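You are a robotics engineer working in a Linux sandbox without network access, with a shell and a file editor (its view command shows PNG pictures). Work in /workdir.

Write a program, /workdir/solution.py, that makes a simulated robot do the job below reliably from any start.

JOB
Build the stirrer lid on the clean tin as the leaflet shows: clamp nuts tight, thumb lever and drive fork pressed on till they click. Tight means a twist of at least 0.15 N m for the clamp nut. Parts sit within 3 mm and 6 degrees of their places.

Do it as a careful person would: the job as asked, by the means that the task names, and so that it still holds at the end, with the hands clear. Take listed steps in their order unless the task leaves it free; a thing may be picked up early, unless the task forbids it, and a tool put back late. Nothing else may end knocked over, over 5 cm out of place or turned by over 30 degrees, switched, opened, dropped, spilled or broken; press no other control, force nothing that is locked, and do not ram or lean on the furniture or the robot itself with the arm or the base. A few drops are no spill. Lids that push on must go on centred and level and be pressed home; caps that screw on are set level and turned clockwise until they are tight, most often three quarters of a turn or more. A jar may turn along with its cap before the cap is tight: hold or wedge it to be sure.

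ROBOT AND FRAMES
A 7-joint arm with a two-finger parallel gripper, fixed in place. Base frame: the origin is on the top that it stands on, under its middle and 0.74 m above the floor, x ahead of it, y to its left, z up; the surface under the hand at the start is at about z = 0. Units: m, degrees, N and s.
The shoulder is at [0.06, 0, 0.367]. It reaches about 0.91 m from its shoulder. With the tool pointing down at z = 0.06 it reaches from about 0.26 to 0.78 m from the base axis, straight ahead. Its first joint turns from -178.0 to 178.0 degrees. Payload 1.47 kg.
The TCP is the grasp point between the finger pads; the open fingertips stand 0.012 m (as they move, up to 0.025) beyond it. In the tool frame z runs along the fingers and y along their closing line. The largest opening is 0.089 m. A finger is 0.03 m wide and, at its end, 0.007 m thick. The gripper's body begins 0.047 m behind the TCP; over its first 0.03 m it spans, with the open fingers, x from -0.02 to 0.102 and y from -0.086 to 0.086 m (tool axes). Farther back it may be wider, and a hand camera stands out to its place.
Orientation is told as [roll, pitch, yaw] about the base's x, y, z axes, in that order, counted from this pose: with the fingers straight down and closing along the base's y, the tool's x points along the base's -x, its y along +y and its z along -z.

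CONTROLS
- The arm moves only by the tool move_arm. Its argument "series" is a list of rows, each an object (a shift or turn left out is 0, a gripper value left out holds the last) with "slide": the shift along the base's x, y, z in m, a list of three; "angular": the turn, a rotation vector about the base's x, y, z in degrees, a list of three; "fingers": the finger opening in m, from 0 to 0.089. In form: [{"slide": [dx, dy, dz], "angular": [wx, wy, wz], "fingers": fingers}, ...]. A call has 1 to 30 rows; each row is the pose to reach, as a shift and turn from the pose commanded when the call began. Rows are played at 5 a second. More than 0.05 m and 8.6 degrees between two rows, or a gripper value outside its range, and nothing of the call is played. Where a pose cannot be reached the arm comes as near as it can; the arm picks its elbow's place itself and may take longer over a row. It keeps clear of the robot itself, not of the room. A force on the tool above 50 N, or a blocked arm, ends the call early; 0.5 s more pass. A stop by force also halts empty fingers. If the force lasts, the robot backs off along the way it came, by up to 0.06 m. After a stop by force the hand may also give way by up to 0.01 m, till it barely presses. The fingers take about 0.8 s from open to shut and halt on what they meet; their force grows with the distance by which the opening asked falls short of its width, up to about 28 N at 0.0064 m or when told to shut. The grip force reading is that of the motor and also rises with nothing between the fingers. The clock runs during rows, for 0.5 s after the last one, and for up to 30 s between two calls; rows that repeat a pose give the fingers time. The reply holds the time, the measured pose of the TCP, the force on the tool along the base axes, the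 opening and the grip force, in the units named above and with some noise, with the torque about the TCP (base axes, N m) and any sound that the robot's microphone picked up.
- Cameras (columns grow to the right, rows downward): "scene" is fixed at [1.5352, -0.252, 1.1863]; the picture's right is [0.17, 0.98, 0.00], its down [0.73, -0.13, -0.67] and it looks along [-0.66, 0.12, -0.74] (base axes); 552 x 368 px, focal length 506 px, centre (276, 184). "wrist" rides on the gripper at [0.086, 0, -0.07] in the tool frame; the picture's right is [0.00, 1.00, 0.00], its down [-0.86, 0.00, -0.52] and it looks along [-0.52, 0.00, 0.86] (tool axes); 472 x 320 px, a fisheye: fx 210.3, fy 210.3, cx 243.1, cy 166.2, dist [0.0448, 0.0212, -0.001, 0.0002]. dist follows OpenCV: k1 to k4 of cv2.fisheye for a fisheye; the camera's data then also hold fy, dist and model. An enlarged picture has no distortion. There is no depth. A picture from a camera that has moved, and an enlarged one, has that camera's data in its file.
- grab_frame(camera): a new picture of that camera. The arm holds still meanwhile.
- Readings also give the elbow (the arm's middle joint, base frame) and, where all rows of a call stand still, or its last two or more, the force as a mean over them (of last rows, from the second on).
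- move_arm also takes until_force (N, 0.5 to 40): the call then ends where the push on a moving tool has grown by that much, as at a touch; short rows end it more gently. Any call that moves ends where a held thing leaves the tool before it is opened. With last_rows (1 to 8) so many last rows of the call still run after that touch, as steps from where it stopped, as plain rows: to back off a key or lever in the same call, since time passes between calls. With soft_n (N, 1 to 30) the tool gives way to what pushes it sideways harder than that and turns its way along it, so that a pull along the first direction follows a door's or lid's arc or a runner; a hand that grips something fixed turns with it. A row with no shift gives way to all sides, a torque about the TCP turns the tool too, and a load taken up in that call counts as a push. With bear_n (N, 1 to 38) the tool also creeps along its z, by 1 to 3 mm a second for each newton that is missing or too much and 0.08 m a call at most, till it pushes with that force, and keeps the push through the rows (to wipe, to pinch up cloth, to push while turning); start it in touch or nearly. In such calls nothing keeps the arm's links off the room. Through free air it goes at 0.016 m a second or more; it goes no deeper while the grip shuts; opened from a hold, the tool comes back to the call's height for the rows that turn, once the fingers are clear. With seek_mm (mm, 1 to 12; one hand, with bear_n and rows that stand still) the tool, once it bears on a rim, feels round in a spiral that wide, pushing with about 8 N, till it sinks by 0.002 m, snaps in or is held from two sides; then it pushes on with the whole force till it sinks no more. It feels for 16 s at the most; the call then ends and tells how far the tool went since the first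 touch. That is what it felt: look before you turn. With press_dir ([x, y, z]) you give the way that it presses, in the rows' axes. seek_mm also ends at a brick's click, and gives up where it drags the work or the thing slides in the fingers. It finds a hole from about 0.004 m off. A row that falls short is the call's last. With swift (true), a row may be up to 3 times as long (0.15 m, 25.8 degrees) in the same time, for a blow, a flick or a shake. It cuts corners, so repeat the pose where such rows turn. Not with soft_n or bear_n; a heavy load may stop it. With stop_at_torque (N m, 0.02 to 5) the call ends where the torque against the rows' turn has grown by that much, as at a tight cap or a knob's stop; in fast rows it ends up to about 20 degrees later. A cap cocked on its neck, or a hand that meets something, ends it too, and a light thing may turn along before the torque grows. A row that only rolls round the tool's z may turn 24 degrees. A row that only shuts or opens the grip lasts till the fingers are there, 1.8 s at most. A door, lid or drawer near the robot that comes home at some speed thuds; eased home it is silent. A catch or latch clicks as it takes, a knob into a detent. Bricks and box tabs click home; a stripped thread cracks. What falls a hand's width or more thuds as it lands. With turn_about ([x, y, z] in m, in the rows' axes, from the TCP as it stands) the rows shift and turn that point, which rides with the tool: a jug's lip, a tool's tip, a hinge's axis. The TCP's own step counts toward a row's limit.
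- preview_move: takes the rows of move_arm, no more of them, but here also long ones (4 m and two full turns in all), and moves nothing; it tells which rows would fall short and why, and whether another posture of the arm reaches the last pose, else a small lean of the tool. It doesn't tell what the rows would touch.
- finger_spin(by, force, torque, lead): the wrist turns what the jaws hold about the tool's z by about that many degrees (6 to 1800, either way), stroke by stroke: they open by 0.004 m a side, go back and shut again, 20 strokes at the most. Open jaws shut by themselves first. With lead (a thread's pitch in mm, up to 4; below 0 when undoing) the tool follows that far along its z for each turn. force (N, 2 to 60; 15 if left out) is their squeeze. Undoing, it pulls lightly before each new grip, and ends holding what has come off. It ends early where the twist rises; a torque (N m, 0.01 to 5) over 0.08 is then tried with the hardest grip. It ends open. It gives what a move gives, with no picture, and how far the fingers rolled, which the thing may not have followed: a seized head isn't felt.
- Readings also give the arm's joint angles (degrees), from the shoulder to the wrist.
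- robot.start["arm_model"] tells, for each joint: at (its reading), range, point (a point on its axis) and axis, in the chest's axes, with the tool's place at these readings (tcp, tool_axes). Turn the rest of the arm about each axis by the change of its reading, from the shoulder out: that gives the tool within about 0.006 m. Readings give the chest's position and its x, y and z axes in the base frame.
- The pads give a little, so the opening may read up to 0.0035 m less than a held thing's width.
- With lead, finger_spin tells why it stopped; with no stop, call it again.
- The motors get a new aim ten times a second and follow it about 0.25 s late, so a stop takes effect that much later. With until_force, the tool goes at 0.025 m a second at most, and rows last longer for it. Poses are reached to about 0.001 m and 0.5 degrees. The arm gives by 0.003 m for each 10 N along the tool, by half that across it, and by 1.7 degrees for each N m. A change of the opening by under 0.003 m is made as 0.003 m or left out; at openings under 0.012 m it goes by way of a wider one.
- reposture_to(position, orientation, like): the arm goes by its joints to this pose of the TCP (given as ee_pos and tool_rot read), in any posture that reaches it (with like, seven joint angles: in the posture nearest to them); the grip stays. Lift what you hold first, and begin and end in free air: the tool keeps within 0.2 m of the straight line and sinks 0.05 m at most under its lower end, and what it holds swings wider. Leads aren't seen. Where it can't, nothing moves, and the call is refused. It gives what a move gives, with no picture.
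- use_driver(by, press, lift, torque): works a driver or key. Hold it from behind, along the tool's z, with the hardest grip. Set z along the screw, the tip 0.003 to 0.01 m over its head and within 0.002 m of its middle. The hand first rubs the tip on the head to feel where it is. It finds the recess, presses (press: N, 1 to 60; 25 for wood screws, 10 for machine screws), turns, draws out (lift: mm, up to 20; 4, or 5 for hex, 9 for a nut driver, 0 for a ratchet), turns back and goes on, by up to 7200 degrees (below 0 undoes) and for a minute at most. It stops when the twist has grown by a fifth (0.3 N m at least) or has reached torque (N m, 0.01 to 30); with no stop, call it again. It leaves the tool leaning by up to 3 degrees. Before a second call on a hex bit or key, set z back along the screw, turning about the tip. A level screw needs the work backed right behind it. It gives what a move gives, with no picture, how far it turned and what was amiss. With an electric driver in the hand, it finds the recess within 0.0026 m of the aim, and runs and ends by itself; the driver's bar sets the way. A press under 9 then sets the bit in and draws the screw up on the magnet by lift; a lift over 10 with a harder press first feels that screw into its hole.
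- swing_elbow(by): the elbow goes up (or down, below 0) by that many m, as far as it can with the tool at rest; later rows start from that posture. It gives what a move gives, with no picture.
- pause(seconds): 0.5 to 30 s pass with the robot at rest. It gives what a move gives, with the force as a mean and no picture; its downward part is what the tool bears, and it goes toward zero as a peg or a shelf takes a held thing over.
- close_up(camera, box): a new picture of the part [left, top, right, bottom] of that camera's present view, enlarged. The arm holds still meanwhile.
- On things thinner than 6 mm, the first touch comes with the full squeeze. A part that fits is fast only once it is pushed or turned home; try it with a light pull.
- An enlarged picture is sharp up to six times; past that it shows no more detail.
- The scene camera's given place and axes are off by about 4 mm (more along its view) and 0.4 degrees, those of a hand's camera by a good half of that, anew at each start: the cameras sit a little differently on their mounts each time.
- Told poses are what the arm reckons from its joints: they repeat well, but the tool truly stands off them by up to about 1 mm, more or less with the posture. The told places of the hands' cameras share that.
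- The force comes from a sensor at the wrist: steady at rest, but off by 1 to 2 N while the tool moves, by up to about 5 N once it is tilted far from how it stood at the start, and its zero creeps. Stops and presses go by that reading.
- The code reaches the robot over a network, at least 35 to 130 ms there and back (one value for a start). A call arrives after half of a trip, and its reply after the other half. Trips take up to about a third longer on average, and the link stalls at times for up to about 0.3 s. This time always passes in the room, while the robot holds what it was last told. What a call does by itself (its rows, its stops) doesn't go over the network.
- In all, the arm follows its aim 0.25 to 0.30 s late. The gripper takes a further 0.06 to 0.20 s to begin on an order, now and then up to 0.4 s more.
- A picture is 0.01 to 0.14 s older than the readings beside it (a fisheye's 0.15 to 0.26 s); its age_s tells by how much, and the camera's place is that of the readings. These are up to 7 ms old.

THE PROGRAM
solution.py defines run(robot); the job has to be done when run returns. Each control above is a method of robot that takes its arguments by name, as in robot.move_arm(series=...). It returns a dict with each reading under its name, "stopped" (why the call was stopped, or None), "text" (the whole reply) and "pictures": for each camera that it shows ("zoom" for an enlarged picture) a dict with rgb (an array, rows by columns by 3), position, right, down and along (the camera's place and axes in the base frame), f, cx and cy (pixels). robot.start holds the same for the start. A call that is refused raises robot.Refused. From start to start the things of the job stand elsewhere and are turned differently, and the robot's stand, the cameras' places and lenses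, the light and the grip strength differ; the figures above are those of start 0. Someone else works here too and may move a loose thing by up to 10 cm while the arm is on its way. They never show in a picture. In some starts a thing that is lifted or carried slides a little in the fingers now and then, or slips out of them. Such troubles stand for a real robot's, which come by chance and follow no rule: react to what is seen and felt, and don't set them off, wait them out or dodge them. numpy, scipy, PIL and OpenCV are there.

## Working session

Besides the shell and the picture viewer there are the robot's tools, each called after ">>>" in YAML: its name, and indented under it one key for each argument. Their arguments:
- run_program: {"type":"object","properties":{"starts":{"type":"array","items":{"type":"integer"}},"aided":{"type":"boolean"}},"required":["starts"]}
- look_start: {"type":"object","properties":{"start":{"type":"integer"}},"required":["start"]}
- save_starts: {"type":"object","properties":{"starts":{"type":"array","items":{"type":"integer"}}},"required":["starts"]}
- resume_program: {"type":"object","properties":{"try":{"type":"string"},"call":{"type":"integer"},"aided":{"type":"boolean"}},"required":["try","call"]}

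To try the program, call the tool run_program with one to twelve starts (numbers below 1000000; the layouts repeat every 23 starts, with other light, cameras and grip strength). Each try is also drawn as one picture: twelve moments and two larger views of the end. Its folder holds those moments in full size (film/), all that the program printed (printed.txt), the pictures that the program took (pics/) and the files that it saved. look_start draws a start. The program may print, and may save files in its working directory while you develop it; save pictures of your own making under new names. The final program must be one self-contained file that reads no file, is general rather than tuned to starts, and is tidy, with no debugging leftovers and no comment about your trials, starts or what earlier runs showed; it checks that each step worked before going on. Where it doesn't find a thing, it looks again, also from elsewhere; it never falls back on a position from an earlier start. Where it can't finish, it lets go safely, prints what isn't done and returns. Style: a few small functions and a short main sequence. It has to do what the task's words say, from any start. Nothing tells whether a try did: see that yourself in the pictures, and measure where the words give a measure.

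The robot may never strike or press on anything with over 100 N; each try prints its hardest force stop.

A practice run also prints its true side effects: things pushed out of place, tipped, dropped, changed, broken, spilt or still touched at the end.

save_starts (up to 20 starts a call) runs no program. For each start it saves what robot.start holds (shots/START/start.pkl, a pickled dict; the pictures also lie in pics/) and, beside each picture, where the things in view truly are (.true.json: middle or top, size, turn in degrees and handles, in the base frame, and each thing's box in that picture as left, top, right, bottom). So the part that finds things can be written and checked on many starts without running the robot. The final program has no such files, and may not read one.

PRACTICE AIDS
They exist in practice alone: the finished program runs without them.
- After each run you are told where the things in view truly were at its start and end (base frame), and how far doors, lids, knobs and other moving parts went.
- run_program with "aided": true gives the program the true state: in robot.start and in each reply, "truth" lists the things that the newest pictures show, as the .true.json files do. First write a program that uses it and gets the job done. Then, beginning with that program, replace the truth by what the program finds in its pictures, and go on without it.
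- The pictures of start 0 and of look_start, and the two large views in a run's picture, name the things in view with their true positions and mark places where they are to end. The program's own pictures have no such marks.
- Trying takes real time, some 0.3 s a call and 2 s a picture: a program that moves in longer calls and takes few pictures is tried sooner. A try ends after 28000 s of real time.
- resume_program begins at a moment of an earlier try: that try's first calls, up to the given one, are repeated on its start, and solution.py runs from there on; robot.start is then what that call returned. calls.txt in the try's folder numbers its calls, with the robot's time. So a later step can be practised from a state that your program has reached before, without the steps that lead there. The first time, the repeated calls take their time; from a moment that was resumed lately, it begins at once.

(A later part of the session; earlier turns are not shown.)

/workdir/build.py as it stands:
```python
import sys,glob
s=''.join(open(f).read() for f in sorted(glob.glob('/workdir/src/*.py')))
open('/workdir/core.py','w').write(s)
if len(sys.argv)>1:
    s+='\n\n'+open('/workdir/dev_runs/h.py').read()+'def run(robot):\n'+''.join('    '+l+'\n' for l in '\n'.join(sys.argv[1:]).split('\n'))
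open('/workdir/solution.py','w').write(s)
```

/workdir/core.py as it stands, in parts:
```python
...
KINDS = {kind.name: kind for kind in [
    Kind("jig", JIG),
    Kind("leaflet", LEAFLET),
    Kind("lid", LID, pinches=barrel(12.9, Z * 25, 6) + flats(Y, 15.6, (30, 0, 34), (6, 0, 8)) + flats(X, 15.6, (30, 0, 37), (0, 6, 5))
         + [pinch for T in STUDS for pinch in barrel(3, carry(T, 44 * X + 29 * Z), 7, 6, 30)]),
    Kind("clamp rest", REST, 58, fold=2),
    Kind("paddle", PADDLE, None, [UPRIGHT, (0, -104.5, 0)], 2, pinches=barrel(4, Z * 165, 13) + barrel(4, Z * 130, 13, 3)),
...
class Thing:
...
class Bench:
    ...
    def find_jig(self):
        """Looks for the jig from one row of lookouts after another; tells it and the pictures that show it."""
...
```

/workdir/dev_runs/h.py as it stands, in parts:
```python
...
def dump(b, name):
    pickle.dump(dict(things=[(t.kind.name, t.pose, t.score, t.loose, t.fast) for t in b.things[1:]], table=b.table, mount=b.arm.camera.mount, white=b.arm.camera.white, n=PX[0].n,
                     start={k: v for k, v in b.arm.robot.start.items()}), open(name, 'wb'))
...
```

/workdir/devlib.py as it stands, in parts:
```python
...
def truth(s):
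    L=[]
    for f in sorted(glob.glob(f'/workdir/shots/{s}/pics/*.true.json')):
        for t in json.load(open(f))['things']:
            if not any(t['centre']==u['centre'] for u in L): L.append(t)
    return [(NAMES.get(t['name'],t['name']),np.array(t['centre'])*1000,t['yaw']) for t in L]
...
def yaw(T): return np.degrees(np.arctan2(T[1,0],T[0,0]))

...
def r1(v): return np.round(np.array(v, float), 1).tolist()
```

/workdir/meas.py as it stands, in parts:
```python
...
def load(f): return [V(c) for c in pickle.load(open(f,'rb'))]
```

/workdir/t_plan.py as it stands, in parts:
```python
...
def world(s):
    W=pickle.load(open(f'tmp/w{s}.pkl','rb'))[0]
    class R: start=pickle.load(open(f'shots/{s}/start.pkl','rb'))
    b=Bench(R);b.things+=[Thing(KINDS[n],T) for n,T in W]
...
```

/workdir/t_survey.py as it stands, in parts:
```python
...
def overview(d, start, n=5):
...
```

View /workdir/tmp/a.png

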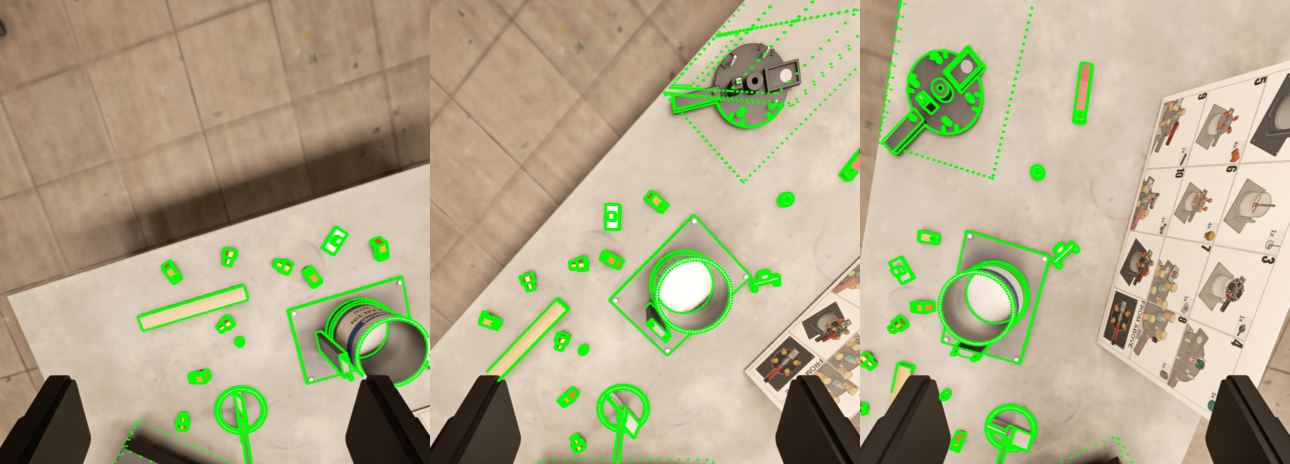

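```bash
cd /workdir && ls shots runs && cat > tmp/leaf.py <<'E'
import sys; sys.path.insert(0,'/workdir')
from devlib import *
import os
for s in sorted(map(int,os.listdir('shots'))):
    T=truth(s)
    print(s,[(n,r1(c),round(y)) for n,c,y in T if n in('leaflet','rest')])
E
./py tmp/leaf.py; cat src/d_arm.py
```

```text
runs:
002_start0
003_start2
004_start2
005_start1
005_start6
006_start1
006_start6
007_start10
008_start0
008_start1
008_start10
008_start11
008_start2
008_start3
008_start4
008_start5
008_start6
008_start7
008_start8
008_start9
009_start10
020_start10
021_start10
022_start0
022_start1
022_start2
023_start0
023_start2
023_start3
023_start4
023_start5
023_start6
024_start7
025_start1
025_start10
025_start11
025_start23
025_start25
025_start26
025_start27
025_start28
025_start29
025_start7
025_start8
025_start9
026_start1
026_start25
026_start26
026_start28
026_start7
026_start9
027_start25
028_start25
029_start9
030_start9
031_start1
031_start25
031_start26
031_start30
031_start31
031_start9
032_start31
033_start25
034_start25
035_start26
036_start26
037_start46
037_start47
037_start50
037_start51
037_start52
037_start56
038_start47
039_start47
040_start47
041_start47
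042_start47
043_start12
043_start13
043_start14
043_start15
043_start16
043_start17
044_start13
044_start14
044_start16

shots:
0
1
10
11
2
3
4
5
6
7
8
9
0 [('rest', [424.0, 184.0, 6.0], 135)]
1 [('rest', [389.0, 290.0, 6.0], 135)]
2 [('rest', [424.0, 255.0, 6.0], 135)]
3 [('rest', [424.0, 184.0, 6.0], 135)]
4 [('rest', [460.0, 148.0, 6.0], 135)]
5 [('leaflet', [592.0, -472.0, 133.0], 133)]
6 [('rest', [389.0, 290.0, 6.0], 135)]
7 [('rest', [460.0, 148.0, 6.0], 135)]
8 [('leaflet', [589.0, -393.0, 133.0], 131)]
9 [('rest', [389.0, 290.0, 6.0], 135)]
10 [('leaflet', [479.0, 136.0, 133.0], -36)]
11 [('rest', [460.0, 219.0, 6.0], 135)]


# ---------------------------------------------------------------- the arm

DOWN = turned(Y, 180)  # the tool when tool_rot reads zero


class Kinematics:
    def __init__(self, start):
        model, chest = start["arm_model"], np.array(start["chest position"]) * 1000
        self.zero = np.radians(model["at"])
        self.low, self.high = np.radians(model["range"]).T
        self.points, self.axes = np.array(model["point"]) * 1000 + chest, unit(np.array(model["axis"]))
        self.tool = pose(np.array(model["tcp"]) * 1000 + chest)
        self.tool[:3, :3] = np.transpose(model["tool_axes"])
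        self.shoulder = self.points[0]

    def forward(self, joints):
        """For rows of joint angles (radians): the tool's poses, and the joints' places and axes."""
        R, shift, points, axes = np.eye(3), np.zeros((len(joints), 3)), [], []
        for point, axis, angle in zip(self.points, self.axes, (joints - self.zero).T[..., None, None]):
            points.append(R @ point + shift)
            axes.append(R @ axis + 0 * shift)
            K = np.cross(np.eye(3), axis)
            R = R @ (np.eye(3) + np.sin(angle) * K + (1 - np.cos(angle)) * (K @ K))
            shift = points[-1] - R @ point
        T = np.tile(np.eye(4), (len(joints), 1, 1))
        T[:, :3, :3], T[:, :3, 3] = R, shift
        return T @ self.tool, np.stack(points, 1), np.stack(axes, 1)

    def solve(self, poses, joints, rounds):
        """Damped least squares from the given joints; tells also which poses were reached with room to spare."""
        ease = np.array([1, 1, 0.25, 1, 1, 1, 3])
        for _ in range(rounds):
            T, points, axes = self.forward(joints)
            error = np.hstack([poses[:, :3, 3] - T[:, :3, 3], 5 * turn_of(poses @ inv(T))])
            J = ease * np.concatenate([np.cross(axes, T[:, None, :3, 3] - points), 286 * axes], 2).transpose(0, 2, 1)
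            Jt = J.transpose(0, 2, 1)
            step = ease * (Jt @ np.linalg.solve(J @ Jt + 300 * np.eye(6), error[..., None]))[..., 0]
            joints = joints + step / np.maximum(1, np.abs(step[:, :6]).max(1, keepdims=True) / 0.4)
            joints[:, 3] = np.maximum(joints[:, 3], np.radians(ELBOW_LIMIT))
        joints[:, 6] = (joints[:, 6] + np.pi) % (2 * np.pi) - np.pi
        spare = np.radians([10, 5, 10, 3, 10, 8, 8])
        inside = (joints > self.low + spare) & (joints < self.high - spare)
        return joints, (norm(error, axis=1) < 1) & inside.all(1) & (joints[:, 5] < np.radians(140))

    def postures(self, poses):
        """An elbow-up posture for each pose, and whether it reaches."""
        poses = np.reshape(poses, (-1, 4, 4))
        joints, found = np.zeros((len(poses), 7)), np.zeros(len(poses), bool)
        for wrist in (70, -50):
            todo = np.flatnonzero(~found)
            if len(todo):
                seed = np.tile(np.radians([0, 20, 0, 100, 0, wrist, 0.0]), (len(todo), 1))
                away = poses[todo, :3, 3] - 200 * poses[todo, :3, 2] - self.shoulder
                seed[:, 0] = np.arctan2(away[:, 1], away[:, 0])
                slip = inv(self.forward(seed)[0]) @ poses[todo]
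                seed[:, 6] = np.arctan2(slip[:, 1, 0] - slip[:, 0, 1], slip[:, 0, 0] + slip[:, 1, 1])
                joints[todo], found[todo] = self.solve(poses[todo], seed, 25)
                found[todo] &= np.abs(joints[todo, 4]) < np.radians(110)
        return joints, found

    def postures_over(self, joints):
        """Postures in which the tool stands higher than in this one, as it is turned or more upright."""
        tool = self.forward(joints[None])[0][0]
        place, lean = tool[:3, 3], np.cross(tool[:3, 2], -Z)
        tilt, inward = np.degrees(np.arctan2(norm(lean), -tool[2, 2])), unit((self.shoulder - place) * (1, 1, 0))
        poses = [pose(place + pull * inward + lift * Z, turn * unit(lean)) @ pose(-place) @ tool
                 for turn in np.linspace(0, tilt, 1 + round(tilt / 28)) for lift in (50, 130, 210, 300, 420) for pull in (0, 90, -90, 180)]
        joints, found = self.postures(poses)
        return joints[found & (np.abs(joints[:, 5]) > STRAIGHT)]


def span(a, b):
    """How far two postures lie apart."""
    return np.abs(np.subtract(a, b) * (2, 2, 2, 2, 2, 2, 1)).max()


ELBOW_LIMIT = 27  # the elbow is kept bent by this much, short of the stretched arm
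STRAIGHT = 0.25  # a wrist that is bent by less (in radians) whirls round on a straight way
CAMERA = pose((86, 0, -70), (0, -31.16, 0)) @ turned(Z, 90)  # the nominal hand camera in the tool frame


def between(a, b, share):
    """The pose that lies this share of the straight way from a to b."""
    T = pose(turn=share * turn_of(b @ inv(a))) @ a
    T[:3, 3] = a[:3, 3] + share * (b[:3, 3] - a[:3, 3])
    return T


class Arm:
    """The robot's controls in mm and poses, with the last readings."""

    def __init__(self, robot):
        self.robot, self.model = robot, Kinematics(robot.start)
        self.lens = robot.start["pictures"]["wrist"]
        self.camera, self.clicks = Camera(), 0
        self.note(robot.start)
        self.aim = self.pose  # the pose that is commanded

    def note(self, reply):
        self.reply, self.opening = reply, reply["width"] * 1000
        self.pose = pose(np.array(reply["ee_pos"]) * 1000)
        self.pose[:3, :3] = Rotation.from_euler("xyz", reply["tool_rot"], degrees=True).as_matrix() @ DOWN[:3, :3]
        self.joints = np.radians(reply["joint angles"])
        self.force = np.array(reply.get("mean force", reply["ft_force"]))
        self.clicks += any(sound in str(reply.get("heard")) for sound in ("snap", "click"))
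        return reply

    def line(self, goal, step=30.0, **options):
        """A straight move in rows of so many mm; tells why it stopped early, or None."""
        length = norm(goal[:3, 3] - self.aim[:3, 3])
        count = int(np.ceil(max(length / step, norm(turn_of(goal @ inv(self.aim))) / 7, 1)))
        way = [between(self.aim, goal, k / count) for k in range(1, count + 1)] + [goal] * 2
        for part in np.array_split(way, 1 + len(way) // 31):
            rows = [{"slide": list((T[:3, 3] - self.aim[:3, 3]) / 1000), "angular": list(turn_of(T @ inv(self.aim)))} for T in part]
            stopped = self.note(self.robot.move_arm(series=rows, **options))["stopped"]
            self.aim = self.pose if stopped else part[-1]
            if stopped:
                return stopped
        if length > 2 and norm(self.force) < 3 and norm((self.pose - goal)[:3, 3]) > 0.7:
            self.aim = self.pose
        return None

    def swing(self, joints):
        """A move by the joints; tells why it stopped early, or None."""
        goal = self.model.forward(joints[None])[0][0]
        angles = Rotation.from_matrix((goal @ DOWN)[:3, :3]).as_euler("xyz", degrees=True)
        reply = self.robot.reposture_to(position=list(goal[:3, 3] / 1000), orientation=list(angles), like=list(np.degrees(joints)))
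        stopped = self.note(reply)["stopped"]
        self.aim = self.pose if stopped else goal
        return stopped

    def roll(self, angle, drop=0.0, step=22.0, **options):
        """Turns the upright tool clockwise while it sinks by so many mm; tells why it stopped early, or None."""
        count, place = int(np.ceil(abs(angle) / step)), self.aim[:3, 3]
        rows = [{"slide": [0, 0, -share * drop / 1000], "angular": [0, 0, -share * angle]}
                for share in [*np.arange(1, count + 1) / count, 1, 1]]
        stopped = self.note(self.robot.move_arm(series=rows, **options))["stopped"]
        self.aim = self.pose if stopped else pose(place - drop * Z, -angle * Z) @ pose(-place) @ self.aim
        return stopped

    def feel(self):
        """Lets the held thing feel round for the hole below it; tells what blocked the arm, or None."""
        reply = self.note(self.robot.move_arm(series=[{}, {}], bear_n=6, seek_mm=4, press_dir=[0, 0, -1]))
        if not reply["stopped"]:  # the time ran out, which leaves the commanded pose aside of the tool
            with suppress(self.robot.Refused):
                self.note(self.robot.reposture_to(position=reply["ee_pos"], orientation=reply["tool_rot"], like=reply["joint angles"]))
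        self.aim = self.pose
        return reply["stopped"] if "blocked" in str(reply["stopped"]) else None

    def grip(self, opening):
        self.note(self.robot.move_arm(series=[{"fingers": min(opening, 89) / 1000}]))

    def wait(self, seconds=0.5):
        self.note(self.robot.pause(seconds=seconds))

    def fisheye(self, x, y):
        """The pixel of the hand camera for the direction (x, y, 1)."""
        radius = max(np.hypot(x, y), 1e-9)
        angle = np.arctan(radius)
        scale = angle * np.polyval([*self.lens["dist"][::-1], 1], angle ** 2) / radius
        return self.lens["cx"] + self.lens["f"] * scale * x, self.lens["cy"] + self.lens["fy"] * scale * y

    def photo(self, low, high, focal):
        """One flat picture of the directions from low to high, put together from close-ups."""
        low, high = np.array(low, float), np.array(high, float)
        size = np.maximum(np.round((high - low) * focal).astype(int), 16)
        counts = np.ceil(size / 520).astype(int)
        span = (high - low) / counts
        rows, columns = self.lens["rgb"].shape[:2]
        image = np.full((size[1], size[0], 3), np.nan, np.float32)
        for tile in itertools.product(*map(range, counts)):
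            (x, y), half = low + (np.array(tile) + 0.5) * span, 0.53 * span.max()
            (left, v0), (right, v1) = self.fisheye(x - half, y), self.fisheye(x + half, y)
            left, right = np.clip([left, right], (0, 20), (columns - 20, columns))
            row = np.clip((v0 + v1) / 2, 8, rows - 8)
            zoom = self.robot.close_up(camera="wrist", box=[left, row - 8, right, row + 8])["pictures"]["zoom"]
            shift = (low + 0.5 / focal) * zoom["f"] + (zoom["cx"] - 0.5, zoom["cy"] - 0.5)
            piece = cv2.warpAffine(np.log(zoom["rgb"] + np.float32(12)), np.c_[zoom["f"] / focal * np.eye(2), shift], size,
                                   flags=cv2.INTER_LINEAR | cv2.WARP_INVERSE_MAP, borderValue=(np.nan,) * 3)
            shared = (piece - image)[np.isfinite(piece + image).all(2)]
            if len(shared):
                piece -= np.median(shared, 0)  # each close-up has its own exposure
            image = np.where(np.isnan(image), piece, image)
        told = pose(np.array(zoom["position"]) * 1000)
        told[:3, :3] = Rotation.from_matrix(np.transpose([zoom["right"], zoom["down"], zoom["along"]])).as_matrix()
        return Picture(image, told, self.camera, focal, -low * focal - 0.5, self.pose, self.opening)
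```

>>> save_starts:
  starts: [12,13,14,15,16,17]

```text
shots/12: start.pkl, pics/000_scene.true.json, pics/000_wrist.true.json
shots/13: start.pkl, pics/000_scene.true.json, pics/000_wrist.true.json
shots/14: start.pkl, pics/000_scene.true.json, pics/000_wrist.true.json
shots/15: start.pkl, pics/000_scene.true.json, pics/000_wrist.true.json
shots/16: start.pkl, pics/000_scene.true.json, pics/000_wrist.true.json
shots/17: start.pkl, pics/000_scene.true.json, pics/000_wrist.true.json
```

```bash
cd /workdir && for d in runs/0{22,23,24,25,26,31,37,43,44}_*; do echo $d $(ls $d/pics/*_zoom.png 2>/dev/null | wc -l) $(ls $d/st0.pkl 2>/dev/null) ; done; df -h /workdir | tail -1; cat dev_runs/h.py; cat src/e_plan.py
```

```text
runs/022_start0 0 runs/022_start0/st0.pkl
runs/022_start1 0 runs/022_start1/st0.pkl
runs/022_start2 0 runs/022_start2/st0.pkl
runs/023_start0 0 runs/023_start0/st0.pkl
runs/023_start2 0 runs/023_start2/st0.pkl
runs/023_start3 0 runs/023_start3/st0.pkl
runs/023_start4 0 runs/023_start4/st0.pkl
runs/023_start5 0 runs/023_start5/st0.pkl
runs/023_start6 0 runs/023_start6/st0.pkl
runs/024_start7 0
runs/025_start1 0 runs/025_start1/st0.pkl
runs/025_start10 0 runs/025_start10/st0.pkl
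runs/025_start11 0 runs/025_start11/st0.pkl
runs/025_start23 0 runs/025_start23/st0.pkl
runs/025_start25 0 runs/025_start25/st0.pkl
runs/025_start26 0
runs/025_start27 0 runs/025_start27/st0.pkl
runs/025_start28 0 runs/025_start28/st0.pkl
runs/025_start29 0 runs/025_start29/st0.pkl
runs/025_start7 0 runs/025_start7/st0.pkl
runs/025_start8 0 runs/025_start8/st0.pkl
runs/025_start9 0
runs/026_start1 479 runs/026_start1/st0.pkl
runs/026_start25 431 runs/026_start25/st0.pkl
runs/026_start26 358 runs/026_start26/st0.pkl
runs/026_start28 381 runs/026_start28/st0.pkl
runs/026_start7 525 runs/026_start7/st0.pkl
runs/026_start9 412 runs/026_start9/st0.pkl
runs/031_start1 389 runs/031_start1/st0.pkl
runs/031_start25 372 runs/031_start25/st0.pkl
runs/031_start26 351 runs/031_start26/st0.pkl
runs/031_start30 407 runs/031_start30/st0.pkl
runs/031_start31 438 runs/031_start31/st0.pkl
runs/031_start9 383 runs/031_start9/st0.pkl
runs/037_start46 395 runs/037_start46/st0.pkl
runs/037_start47 389 runs/037_start47/st0.pkl
runs/037_start50 391 runs/037_start50/st0.pkl
runs/037_start51 412 runs/037_start51/st0.pkl
runs/037_start52 378 runs/037_start52/st0.pkl
runs/037_start56 399 runs/037_start56/st0.pkl
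runs/043_start12 405
runs/043_start13 427
runs/043_start14 428
runs/043_start15 378
runs/043_start16 152
runs/043_start17 398
runs/044_start13 96 runs/044_start13/st0.pkl
runs/044_start14 96 runs/044_start14/st0.pkl
runs/044_start16 90 runs/044_start16/st0.pkl
/dev/vda        252G  9.9G   72G  13% /
# ---- dev harness
import pickle, time, os, traceback
class Proxy:
    def __init__(s, r, n=0): s.r, s.n, s.start, s.Refused = r, n, r.start, r.Refused
    def __getattr__(s, k):
        f = getattr(s.r, k)
        def g(**kw):
            s.n += 1
            try: rep = f(**kw)
            except s.r.Refused as e:
                say('REFUSED', k, r1(np.array(kw.get('position', 0)) * 1000), r1(kw.get('orientation', 0)), r1(kw.get('like', 0)), str(e)[:250]); raise
            LOG.write(f"{s.n} {k} {({a: b for a, b in kw.items() if a not in ('series', 'like', 'position', 'orientation', 'box')})} rows={len(kw.get('series', []))} "
                      + ' '.join(f"{a}={np.round(np.array(rep[a]) * m, 2).tolist()}" for a, m in [('t', 1), ('ee_pos', 1000), ('tool_rot', 1), ('ft_force', 1), ('mean force', 1), ('ft_torque', 1), ('width', 1000), ('gripper_force', 1)] if a in rep and k != 'close_up')
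                      + (f" STOP {rep['stopped']}" if rep.get('stopped') else '') + (' SOUND ' + str(rep['sound']) if rep.get('sound') else '') + '\n'); LOG.flush()
            if k in ('finger_spin',) or 'seek_mm' in kw or (rep.get('stopped') and 'until_force' not in kw): say('STOP', (rep['stopped'] or '')[:110])
            if 'heard' in rep: say('SOUND', {a: rep[a] for a in set(rep) - KEYS if 'joints allow' not in a and 'stopped in' not in a})
            return rep
        return g
KEYS = {'text', 'pictures', 'truth', 'joint angles', 'elbow', 'chest position', 'chest axes', 'stopped', 't', 'ee_pos', 'tool_rot', 'ft_force', 'mean force', 'ft_torque', 'width', 'gripper_force'}
LOG = open('log.txt', 'w'); DET = open('detail.txt', 'w'); PX = [None]; T0 = time.time()
def say(*a):
    DET.write(f"[{PX[0].n}] " + ' '.join(map(str, a)) + '\n'); DET.flush()
def pack(im): return cv2.imencode('.png', np.nan_to_num(np.clip((im - (2, -2, -2)) * 63.5 + .5, 1, 255)).astype(np.uint8))[1].tobytes()
def r1(v): return np.round(np.array(v, float), 1).tolist()
def p6(T): return r1(T[:3, 3]) + r1(turn_of(T))
def dump(b, name):
    pickle.dump(dict(things=[(t.kind.name, t.pose, t.score, t.loose, t.fast) for t in b.things[1:]], table=b.table, mount=b.arm.camera.mount, white=b.arm.camera.white, n=PX[0].n,
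                     start={k: v for k, v in b.arm.robot.start.items()}), open(name, 'wb'))
def restore(robot, path):
    d = pickle.load(open(path, 'rb')); now = robot.start
    PX[0] = px = Proxy(robot, d['n']); px.start = d['start']
    b = Bench(px); b.arm.wait(); b.arm.aim = b.arm.pose
    b.things += [Thing(KINDS[n], *a) for n, *a in d['things']]; b.table = d['table']; b.arm.camera.mount, b.arm.camera.white = d['mount'], d['white']
    return b
_fit = fit; QUIET = [0]
def fit(thing, pictures, others, reach, *a, **k):
    T = thing.pose; m = thing.middle; s = _fit(thing, pictures, others, reach, *a, **k)
    if not QUIET[0]:
        ax = a[1][:3, :3] if len(a) > 1 else np.eye(3)
        say(f"  fit {thing.kind.name} n{len(pictures)} s{s:.2f} d{r1((thing.middle - m) @ ax)} r{r1(turn_of(thing.pose @ inv(T)) @ ax)} at{r1(thing.middle)}" + (' hand' if len(a) > 1 else ''))
        if len(pictures) < 4:
            p = pictures[-1]
            pickle.dump((pack(p.image), p.told, p.camera.mount, p.camera.white, p.focal, p.centre, p.tool, p.opening, thing.kind.name, T, thing.pose, [(t.kind.name, t.pose) for t in others[1:] if t is not thing]),
                        open(f'f{PX[0].n:04d}_{thing.kind.name.split()[-1]}.pkl', 'wb'))
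    return s
_search = search
def search(*a, **k):
    QUIET[0] += 1; f = _search(*a, **k); QUIET[0] -= 1
    say('  search', a[0].name, [(round(float(t.score), 2), r1(t.middle), r1(t.pose[2, :3])) for t in f])
    if k.get('fallen'): pickle.dump(([(pack(p.image), p.told, p.camera.mount, p.camera.white, p.focal, p.centre, p.tool, p.opening) for p in a[1]], a[0].name, [(t.kind.name, t.pose) for t in a[2][1:]], a[3], [t.pose for t in f]), open(f's{PX[0].n:04d}.pkl', 'wb'))
    return f
_best_fit = best_fit
def best_fit(*a, **k):
    QUIET[0] += 1; f = _best_fit(*a, **k); QUIET[0] -= 1
    return f
_next_move = next_move
def next_move(model, table, things, thing, *a, **k):
    m = _next_move(model, table, things, thing, *a, **k); t = lambda T: round(np.degrees(np.arccos(np.clip(-T[2, 2], -1, 1))) * np.sign(T[2, 0] + 1e-9))
    say('  plan', thing.kind.name, r1(thing.middle), m and f"c{m.cost:.1f} w{m.width:.0f} t{t(thing.pose @ m.grasp)}/{t(m.end @ m.grasp)} to{r1(m.end[:3, 3])} at{r1(carry(inv(m.grasp), thing.kind.shape.middle))}"); return m
_line = Arm.line
def _l(s, goal, step=30., **o):
    r = _line(s, goal, step, **o)
    if o or norm((s.pose - goal)[:3, 3]) > .6: say(f"  line {o.get('until_force', '')} left{r1(s.pose[:3, 3] - goal[:3, 3])} f{r1(s.force)} w{s.opening:.1f} {(r or '')[:30]} {s.reply.get('sound') or ''}")
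    return r
Arm.line = _l
_grip = Arm.grip
def _g(s, o):
    _grip(s, o); say(f"  grip {o:.1f} -> {s.opening:.1f} {s.reply['gripper_force']}N f{r1(s.force)}")
Arm.grip = _g
def watch(b, pictures):
    QUIET[0] += 1; out = []
    for s in STEPS[2:]:
        if b.all('lid') and not b.all('lid')[0].loose and (t := s.mounted(b)):
            u = _best_fit(t, [t.pose], pictures, b.things, MOUNTED); o = inv(s.goal(b, u.pose)) @ u.pose
            out.append(f"{s.part[:3]}({norm(o[:2, 3]):.1f} z{o[2, 3]:.1f}" + (f" y{turn_of(o)[2]:.0f}" if t.kind.fold < 9 else '') + f" s{u.score * 10:.0f})")
    QUIET[0] -= 1; say('WATCH', *out)
def begin(robot):
    PX[0] = Proxy(robot); b = Bench(PX[0]); b.survey(); say('mount', p6(b.arm.camera.mount)); dump(b, 'st0.pkl'); print('survey', PX[0].n, round(time.time() - T0)); return b
def steps(b, first, last, go_on=False):
    for k in range(first, last):
        say('STEP', k, STEPS[k].part)
        try: persist(b, STEPS[k])
        except Exception as e:
            print('step', k, 'failed', repr(e), PX[0].n); say(traceback.format_exc())
            if go_on and k > 1: continue
            return
        dump(b, f'st{k + 1}.pkl'); t = [t for t in b.things if t.kind.name == STEPS[k].part and not t.loose]
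        G = b.all(STEPS[k].seat)[0].pose @ STEPS[k].place; t = min(t, key=lambda t: norm(t.pose[:3, 3] - G[:3, 3]))
        say('DONE', k, STEPS[k].part, f'{time.time() - T0:.0f}s', p6(inv(G) @ t.pose))
    withdraw(b); print('done', PX[0].n, round(time.time() - T0))
def with_drops(b, ks):
    """practice only: lets the part fall once in each of these steps"""
    rng = np.random.default_rng(int(1e4 * abs(sum(b.arm.robot.start["pictures"]["scene"]["position"])))); G = globals(); _take = G['take']; _persist = G['persist']; due = [0]
    def take(bench, thing, move):
        _take(bench, thing, move)
        if due[0] and thing.kind.name == due[0]:
            due[0] = 0; a = bench.arm; T = raised(a.aim, rng.uniform(30, 90)); w = rng.uniform(0, 6.28)
            bench.move(T); T = pose(T[:3, 3], rng.uniform(0, 30) * np.array([np.cos(w), np.sin(w), 0])) @ pose(-T[:3, 3]) @ T
            if thing.kind.shape.radius < 50 and bench.room(Relief(bench.without(thing)), T[None])[0] > 20: bench.move(T)
            say('DROP', thing.kind.name, r1(thing.middle)); a.grip(bench.width + 10); a.grip(0); a.wait(1); bench.check()
    def persist(bench, step):
        due[0] = step.part if [s is step for s in STEPS].index(True) in ks else 0
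        _persist(bench, step)
    G['take'], G['persist'] = take, persist
def skew_test(b):
    st = STEPS[10]; say('SKEWTEST'); yaw = 7 if b.arm.robot.start["pictures"]["scene"]["position"][2] * 1e4 % 2 < 1 else -7
    tool = upright_tool(b, st.fastens.goals(b)[0] @ turned(Z, yaw) @ pose((28, 0, 4.5)), 16)
    b.travel(raised(tool, 15), 31)
    if not b.move(tool, 2, touch=5): b.arm.grip(0); b.arm.wait(); say('pinch', yaw, r1(b.arm.force), b.arm.reply['ft_torque']); b.arm.grip(31)
    b.move(raised(b.arm.aim, 30), 8)
def unsquared(b):
    """practice only: the first nut of the next step is tightened without squaring"""
    G = globals(); _square = G['square']; first = [1]
    def square(bench, step):
        if first[0]: first[0] = 0; say('NOT SQUARED'); return
        _square(bench, step)
    G['square'] = square
def turn_lever_over(b):
    G = globals(); _see = G['see_face']; G['see_face'] = lambda *a: None
    t = b.all('lever')[0]; t.pose = t.pose @ pose(Z * 11.5, OVERTURNED); say('TURNING OVER')
    try: fetch(b, STEPS[13]); put_away(b)
    except Setback as e: say('harness setback', e)
    G['see_face'] = _see; say('TURNED OVER')


# ---------------------------------------------------------------- planning

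@lru_cache(64)
def height_patch(shape, flat_pose):
    """The first cell of a patch of mm cells that covers a shape, and the shape's height over each."""
    T = np.reshape(flat_pose, (4, 4))
    points = carry(T, shape.points)
    low, high = np.floor(points.min(0)).astype(int) - 2, np.ceil(points.max(0)).astype(int) + 2
    tops = np.stack(np.meshgrid(*map(np.arange, low[:2] + 0.5, high[:2]), high[2], indexing="ij"), -1)
    starts, ends = (carry(inv(T), tops.reshape(-1, 3) - Z * drop) for drop in (0, high[2] - low[2]))
    return low[:2], np.maximum(high[2] - shape.free_way(starts, ends), 0).reshape(tops.shape[:2])


class Relief:
    """The heights of things over the table in mm cells. The hand comes and goes from above, so it only has to stay over these."""
    CORNER, SIZE = np.array([-300, -1000]), np.array([1600, 2000])

    def __init__(self, things):
        self.heights, self.grown = np.zeros(self.SIZE, np.float32), {}
        for thing in things:
            first, patch = height_patch(thing.kind.shape, tuple(thing.pose.flat))
            (x, y), (nx, ny) = first - self.CORNER, patch.shape
            self.heights[x:x + nx, y:y + ny] = np.maximum(self.heights[x:x + nx, y:y + ny], patch)

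    def under(self, points, margin):
        """The greatest height within the margin of each point."""
        if margin not in self.grown:
            form = cv2.MORPH_ELLIPSE if margin < 10 else cv2.MORPH_RECT
            self.grown[margin] = cv2.dilate(self.heights, cv2.getStructuringElement(form, (2 * margin + 1,) * 2))
        x, y = np.moveaxis(np.clip(points[..., :2] - self.CORNER, 0, self.SIZE - 1).astype(int), -1, 0)
        return self.grown[margin][x, y]

    def room(self, points, margin):
        """How far the lowest of the points is over all that lies within the margin of it."""
        return (points[..., 2] - self.under(points, margin)).min(-1)


COMPASS = [carry(turned(Z, angle), X) for angle in range(0, 360, 10)]
GAP = 4  # the room left between a thing and each open pad
FINGER_SKIN = np.vstack([finger_shape(2 * GAP).skin(9), Shape(*finger_shape(2 * GAP).blocks[:8], step=2.5).points])
FINGER_SKIN = FINGER_SKIN[(np.arange(len(FINGER_SKIN)) % 3 == 0) | (FINGER_SKIN[:, 2] > 0)]
FINGER_SWAY = np.sign(FINGER_SKIN[:, 1:2]) * np.where(np.abs(FINGER_SKIN[:, 1:2]) > 41, 0.75, 1)  # the outer links move less
PALM_SKIN = PALM.skin(11)
BOWL = unit(np.array([way for way in itertools.product(range(-2, 3), range(-2, 3), range(-2, 1)) if np.abs(way).max() == 2]))
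PALM_PROFILE = cv2.convexHull(np.float32(PALM_SKIN[:, ::2].copy()))[:, 0]


def finger_points(tools, widths):
    """Points on the fingers at each tool pose, open round things of these widths."""
    widths = np.reshape(widths, (-1, 1, 1))
    spread = FINGER_SWAY * widths / 2 * tools[:, None, :3, 1]
    return carry(tools, FINGER_SKIN) + spread + (fingertip(widths) - fingertip(2 * GAP)) * tools[:, None, :3, 2]


def hand_room(relief, tools, widths, margin=14):
    """How far the hand stays over all that is near it."""
    return np.minimum(relief.room(finger_points(tools, widths), margin), relief.room(carry(tools, PALM_SKIN), margin))


def arm_room(model, relief, joints, radius=55):
    """How far forearm and wrist, taken as a chain of balls, stay over things in these postures."""
    _, points, axes = model.forward(joints)
    centres = [points[:, 5] - back * axes[:, 4] for back in range(0, 360, 45)] + [points[:, 5] + side * axes[:, 5] for side in (-35, 35)]
    return relief.room(np.stack([points[:, 3], *centres])[:, :, None] + radius * BOWL, 14).min(0)


def rough_cost(model, tools, widths):
    """What speaks against tool poses before any things are thought of: the table, the tilt, the reach and the wrist's twist."""
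    x, z, out = tools[:, :3, 0], tools[:, :3, 2], tools[:, :3, 3] - model.shoulder
    tips = tools[:, 2, 3] + fingertip(widths) * z[:, 2] - 16 * np.abs(x[:, 2])
    palm = tools[:, 2, 3] + (tools[:, 2, :3:2] @ PALM_PROFILE.T).min(1)
    tilt = np.degrees(np.arccos(np.clip(-z[:, 2], -1, 1)))
    twist = np.sum(unit(x * (1, 1, 0)) * unit(out * (1, 1, 0)), 1)
    wrist = norm(out - 265 * z, axis=1)
    cost = (tilt / 45) ** 2 + 0.2 * (1 - twist) + 0.5 * np.maximum(3.5 - tips, 0) + (np.maximum(wrist - 620, 0) / 60) ** 2
    return np.where((tips > 1.8) & (palm > 6) & (tilt < 92) & (np.abs(tools[:, 2, 1]) < 0.05) & (wrist < 730), cost, np.inf)


def close_cost(model, relief, tools, widths, known):
    """What more speaks against tool poses: nearness to things, and whether the arm gets there and up again."""
    fingers = finger_points(tools, widths)
    cost = np.where(relief.room(fingers, 1) > 1.2, 1.5 * (relief.room(fingers, 2) < 1.5) + 0.5 * (relief.room(fingers, 3) < 1.7), np.inf)
    free = np.flatnonzero(np.isfinite(cost))
    cost[free[relief.room(carry(tools[free], PALM_SKIN), 7) < 6]] = np.inf
    free = np.flatnonzero(np.isfinite(cost))
    keys = [np.round(T[:3] * (20, 20, 20, 0.1)).astype(int).tobytes() for T in tools[free]]  # like poses are solved once
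    fresh = {key: index for key, index in zip(keys, free) if key not in known}
    if fresh:
        low, width = tools[list(fresh.values())], widths[list(fresh.values())]
        high = low.copy()
        high[:, 2, 3] += np.maximum(60, 45 - hand_room(relief, low, width))
        joints, reached = model.postures(np.vstack([low, high]))
        strain = (joints[:, 6] / 3) ** 6 + (np.minimum(joints[:, 5] + 0.7, 0) / 0.45) ** 2
        strain[~reached | (arm_room(model, relief, joints) < 0)] = np.inf
        bend = joints[:, 5].reshape(2, -1)
        known.update(zip(fresh, strain.reshape(2, -1).sum(0) + 5 * ((bend.min(0) < STRAIGHT) & (bend.max(0) > -STRAIGHT))))
    cost[free] += [known[key] for key in keys]
    return cost


def grasps_for(pinches):
    """Tool poses in a thing's frame for these pinches, with their widths and with costs for a scant hold."""
    poses, widths, costs = [], [], []
    offsets = np.array([(x, 0, depth) for x in range(-12, 13, 3) for depth in (-1, 0, 1, 2, 3, 4, 5, 6.5, 8, 10, 12, 15, 18)])
    for (axis, width, face, cost), sign, angle in itertools.product(pinches, (1, -1), np.arange(0, 360, 6.5)):
        y = sign * axis
        z = carry(turned(y, (angle + 182) % 364 - 182), unit(np.cross(np.cross(y, -Z if abs(y[2]) < 0.9 else X), y)))
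        R = np.c_[np.cross(y, z), y, z]
        on_pad = ((face - face.mean(0)) @ R)[None] + offsets[:, None] * (1, 1, -1)
        held = np.clip(np.minimum(np.minimum(16 - np.abs(on_pad[..., 0]), -on_pad[..., 2]), 38 + on_pad[..., 2]) / 1.5, 0, 1).mean(1)
        good = held > 0.36
        T = np.tile(np.eye(4), (good.sum(), 1, 1))
        T[:, :3, :3], T[:, :3, 3] = R, face.mean(0) - (offsets[good] * (1, 1, -1) + Z * fingertip(width)) @ R.T
        poses.append(T)
        widths.append(np.full(len(T), width))
        costs.append((cost + 4 * (1 - held) ** 2 + (offsets[:, 0] / 16) ** 2 + offsets[:, 2] / 100)[good])
    return tuple(map(np.concatenate, (poses, widths, costs)))


@lru_cache(None)
def grasps_of(kind):
    return grasps_for(kind.pinches)


Move = namedtuple("Move", "cost grasp width end")


def best_move(model, reliefs, grasps, start, ends, end_costs):
    """The best grasp with which a thing can be taken at its pose and left at one of the ends."""
    poses, widths, costs = grasps
    first = costs + rough_cost(model, start @ poses, widths)
    poses, widths, first = (a[np.isfinite(first)] for a in (poses, widths, first))
    second = np.array([np.float32(cost + rough_cost(model, end @ poses, widths)) for end, cost in zip(ends, end_costs)])
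    second = second.reshape(len(ends), len(poses)).T
    first_known, second_known, postures = np.zeros(first.shape, bool), np.zeros(second.shape, bool), ({}, {})
    for _ in range(150 if second.size else 0):
        total = first + second.min(1)
        top = np.argsort(total)[:min(400, np.isfinite(total).sum())]
        if not len(top):
            break
        if not first_known[top[0]]:
            fresh = top[~first_known[top]]
            first[fresh] += close_cost(model, reliefs[0], start @ poses[fresh], widths[fresh], postures[0])
            first_known[fresh] = True
            continue
        if second_known[top[0], end := second[top[0]].argmin()]:
            return Move(total[top[0]], poses[top[0]], widths[top[0]], ends[end])
        top = top[first_known[top]]
        total = np.where(second_known[top], np.inf, first[top, None] + second[top])
        g, e = np.unravel_index(np.argsort(total, None)[:min(500, np.isfinite(total).sum())], total.shape)
        second[top[g], e] += close_cost(model, reliefs[1], ends[e] @ poses[top[g]], widths[top[g]], postures[1])
        second_known[top[g], e] = True
    return None


def free_spots(model, table, relief, thing):
    """A few roomy spots within easy reach and inside the table's known outline, with a cost for each."""
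    size = min(thing.kind.shape.radius, 60)
    spots = np.array([(x, y, 0) for x in range(0, 800, 20) for y in range(-700, 700, 20)
                      if cv2.pointPolygonTest(table, (x, y), True) > size / 2], float).reshape(-1, 3)
    room = cv2.distanceTransform(np.uint8(relief.heights == 0), cv2.DIST_L2, 3)[tuple((spots[:, :2] - relief.CORNER).astype(int).T)]
    reach = norm((spots - model.shoulder)[:, :2], axis=1)
    costs = (np.maximum(60 + size - room, 0) / 30) ** 2 + ((reach - 480) / 160) ** 2 + norm(spots - thing.middle, axis=1) / 600
    costs += relief.under(spots, 65) > 60
    costs[(room < size + 12) | (reach > 680)] = np.inf
    best = []
    while len(best) < 8 and np.isfinite(costs).any():
        best.append((spots[costs.argmin()], costs.min()))
        costs[norm(spots - best[-1][0], axis=1) < 60] = np.inf
    return best


def stations(spots, relief, shape, rests):
    """The poses in which a thing can be left on the spots, and their costs; earlier rests cost less."""
    choices = list(itertools.product(spots, range(0, 360, 20), enumerate(rests)))
    poses = np.reshape([pose(spot, Z * yaw) @ rest for (spot, _), yaw, (_, rest) in choices], (-1, 4, 4))
    clear = relief.under(carry(poses, shape.points), 8).max(1) == 0
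    return poses[clear], np.array([cost + 4 * rank for (_, cost), _, (rank, _) in choices])[clear]


def next_move(model, table, things, thing, goals, grasps, fitting, tries):
    """The move that brings the thing to one of the goals with one of the fitting grasps or, failing that, nearer to that.

    Nearer is an earlier rest on the table, or the same rest in a place and turn from which one can go on. A thing that
    has fallen over is let go a little above the table, so that the fingers fit under it, and maybe on the tip."""
    kind, reliefs = thing.kind, (Relief(things), Relief([other for other in things if other is not thing]))
    spots = free_spots(model, table, reliefs[1], thing)
    own = np.argmin([norm(rest[2, :3] - thing.pose[2, :3]) for rest in kind.rests])
    targets = [(tuple(a[fitting] for a in grasps), goals, np.zeros(len(goals)))]
    rests, drops = (kind.leans + kind.rests[:own], (3, 12, 22)) if own > kind.usual else (kind.rests[:own], [0])
    rests = [rest for rest in rests if rest[2, :3] @ thing.pose[2, :3] < 0.9]
    for (rank, rest), drop in itertools.product(enumerate(rests), drops):
        ends, costs = stations(spots, reliefs[1], kind.shape, [rest])
        targets.append((grasps, raised(ends, drop), costs + 1 + 3 * rank + drop / 4))
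    moves = []
    for choice, ends, costs in targets:
        moves += filter(None, [best_move(model, reliefs, choice, thing.pose, ends, costs)])
        if moves and moves[-1].cost < 3:
            return moves[-1]
    ends, prices = stations(spots, reliefs[1], kind.shape, [kind.rests[own]])
    costs = prices + np.random.default_rng(tries).uniform(0, 3, len(ends)) + (25 if own > kind.usual else 11)
    costs += 8 * (norm(ends[:, :3, 3] - thing.pose[:3, 3], axis=1) < 30)
    for (choice, aims, further), price in itertools.product(targets, np.unique(prices)[:3]):
        here = np.flatnonzero(prices == price)
        if len(aims) and (back := best_move(model, reliefs[1:] * 2, choice, aims[further.argmin()], ends[here], prices[here])):
            index = np.abs(ends - back.end).sum((1, 2)).argmin()
            costs[index] = min(costs[index], 2 + back.cost + further.min() + 3 * tries)
    moves += filter(None, [best_move(model, reliefs, grasps, thing.pose, ends, costs)])
    return min(moves, key=lambda move: move.cost, default=None)


def drag_move(model, table, things, thing):
    """A pinch from any side with which the thing can be pulled along the table toward a free spot."""
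    reliefs, back, pinches = (Relief(things), Relief([other for other in things if other is not thing])), inv(thing.pose), []
    spots = free_spots(model, table, reliefs[1], thing)
    for way in COMPASS[:18]:
        along = (thing.points - thing.middle) @ way
        if np.ptp(along) < 80:
            pinches += flats(back[:3, :3] @ way, np.ptp(along), carry(back, thing.middle + way * (along.min() + along.max()) / 2), (3, 3, 3))
    shifts = [50 * way for way in COMPASS if all(reliefs[1].under(thing.points + gone * way, 1).max() < 3 for gone in (10, 30, 50))]
    if not (pinches and spots and shifts):
        return None
    costs = [min(norm(thing.middle + shift - spot) / 10 for spot, _ in spots) for shift in shifts]
    return best_move(model, reliefs, grasps_for(pinches), thing.pose, np.array([pose(shift) @ thing.pose for shift in shifts]), costs)
```

```bash
cd /workdir && python3 build.py && mkdir -p tmp/ov && cat > tmp/mkov.py <<'E'
import sys; sys.path.insert(0,'/workdir')
from t_survey import *
for d in sorted(glob.glob('runs/0[234]*')):
    if len(glob.glob(d+'/pics/*_zoom.png'))<60: continue
    s=int(d.split('start')[1]); n=d.split('/')[1]
    if n[:3] not in ('026','031','037','043','044'): continue
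    st=pickle.load(open(d+'/st0.pkl','rb'))['start'] if os.path.exists(d+'/st0.pkl') else pickle.load(open(f'shots/{s}/start.pkl','rb'))
    try:
        b,pics=overview(d,st); b.overview=lambda *a: pics; t0=time.time()
        jig,_=b.find_jig()
    except Exception as e: print(n,'fail',repr(e)); continue
    known=pickle.load(open(d+'/st0.pkl','rb'))['things'] if os.path.exists(d+'/st0.pkl') else []
    pickle.dump(dict(pics=[(p.image.astype(np.float16),p.told,p.focal,p.centre,p.tool,p.opening) for p in pics],mount=b.arm.camera.mount,white=b.arm.camera.white,jig=jig.pose,known=known),open(f'tmp/ov/{n}.pkl','wb'))
    print(n,s%23,round(jig.score,2),[(k[0],round(float(k[2]),2),r1(Thing(KINDS[k[0]],k[1]).middle),round(yaw(k[1]))) for k in known if k[0] in('leaflet','clamp rest')],flush=True)
E
time ./py tmp/mkov.py
```

```text
026_start1 1 0.46 [('leaflet', 0.17, [463.3, -378.5, 132.1], 135), ('clamp rest', 0.58, [389.6, 289.6, 5.3], 135)]
026_start25 2 0.65 [('leaflet', 0.48, [440.3, -306.4, 132.4], 145), ('clamp rest', 0.4, [426.3, 254.8, 6.3], 136)]
026_start26 3 0.64 [('leaflet', 0.38, [597.6, -580.5, 133.2], 140), ('clamp rest', 0.72, [423.8, 183.7, 4.7], 135)]
026_start28 5 0.53 [('leaflet', 0.49, [591.7, -470.9, 133.5], 133), ('clamp rest', 0.6, [457.6, 219.9, 7.3], 135)]
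026_start7 7 0.53 [('leaflet', 0.52, [639.1, -522.3, 133.7], 133), ('clamp rest', 0.72, [458.9, 149.3, 6.5], 135)]
026_start9 9 0.4 [('leaflet', 0.13, [633.1, -406.7, 133.7], 142), ('clamp rest', 0.49, [387.1, 293.9, 6.5], 135)]
031_start1 1 0.47 [('leaflet', 0.17, [463.1, -378.5, 132.0], 135), ('clamp rest', 0.62, [389.4, 289.5, 5.2], 135)]
031_start25 2 0.59 [('leaflet', 0.48, [440.5, -307.1, 133.1], 145), ('clamp rest', 0.44, [425.9, 255.1, 5.5], 135)]
031_start26 3 0.62 [('leaflet', 0.39, [597.7, -580.5, 133.0], 140), ('clamp rest', 0.73, [423.7, 183.8, 4.5], 135)]
031_start30 7 0.69 [('leaflet', 0.55, [638.7, -523.2, 133.6], 133), ('clamp rest', 0.74, [459.6, 147.9, 5.0], 135)]
031_start31 8 0.55 [('leaflet', 0.46, [589.3, -392.3, 133.1], 131), ('clamp rest', 0.55, [424.9, 256.5, 5.8], 134)]
031_start9 9 0.53 [('leaflet', 0.41, [548.2, -342.6, 134.3], 142), ('clamp rest', 0.52, [384.7, 295.2, 6.4], 135)]
037_start46 0 0.63 [('leaflet', 0.46, [515.3, -514.3, 132.9], 133), ('clamp rest', 0.74, [424.7, 184.2, 4.6], 135)]
037_start47 1 0.58 [('leaflet', 0.37, [529.4, -452.5, 134.0], 135), ('clamp rest', 0.69, [388.9, 289.1, 5.1], 135)]
037_start50 4 0.66 [('leaflet', 0.55, [539.5, -530.7, 134.2], 128), ('clamp rest', 0.7, [461.2, 147.9, 5.9], 135)]
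037_start51 5 0.58 [('leaflet', 0.44, [591.7, -471.3, 133.3], 133), ('clamp rest', 0.64, [457.7, 220.5, 5.7], 135)]
037_start52 6 0.59 [('leaflet', 0.38, [469.2, -358.4, 134.2], 132), ('clamp rest', 0.68, [388.3, 289.8, 5.1], 135)]
037_start56 10 0.66 [('leaflet', 0.27, [450.2, 160.8, 132.5], -37), ('clamp rest', 0.72, [531.2, -501.6, 5.8], 135)]
043_start12 12 0.51 []
043_start13 13 0.53 []
043_start14 14 0.55 []
043_start15 15 0.63 []
043_start16 16 0.62 []
043_start17 17 0.57 []
044_start13 13 0.54 [('leaflet', 0.41, [424.7, -316.0, 133.9], 135), ('clamp rest', 0.57, [387.4, 292.3, 5.8], 135)]
044_start14 14 0.55 [('leaflet', 0.36, [504.0, -505.0, 133.7], 139), ('clamp rest', 0.75, [424.2, 182.6, 5.8], 135)]
044_start16 16 0.64 [('leaflet', 0.2, [468.4, -451.4, 132.8], 136), ('clamp rest', 0.36, [615.3, 181.3, 5.9], 135)]
real	1m32.990s
user	1m33.985s
sys	0m1.209s
```

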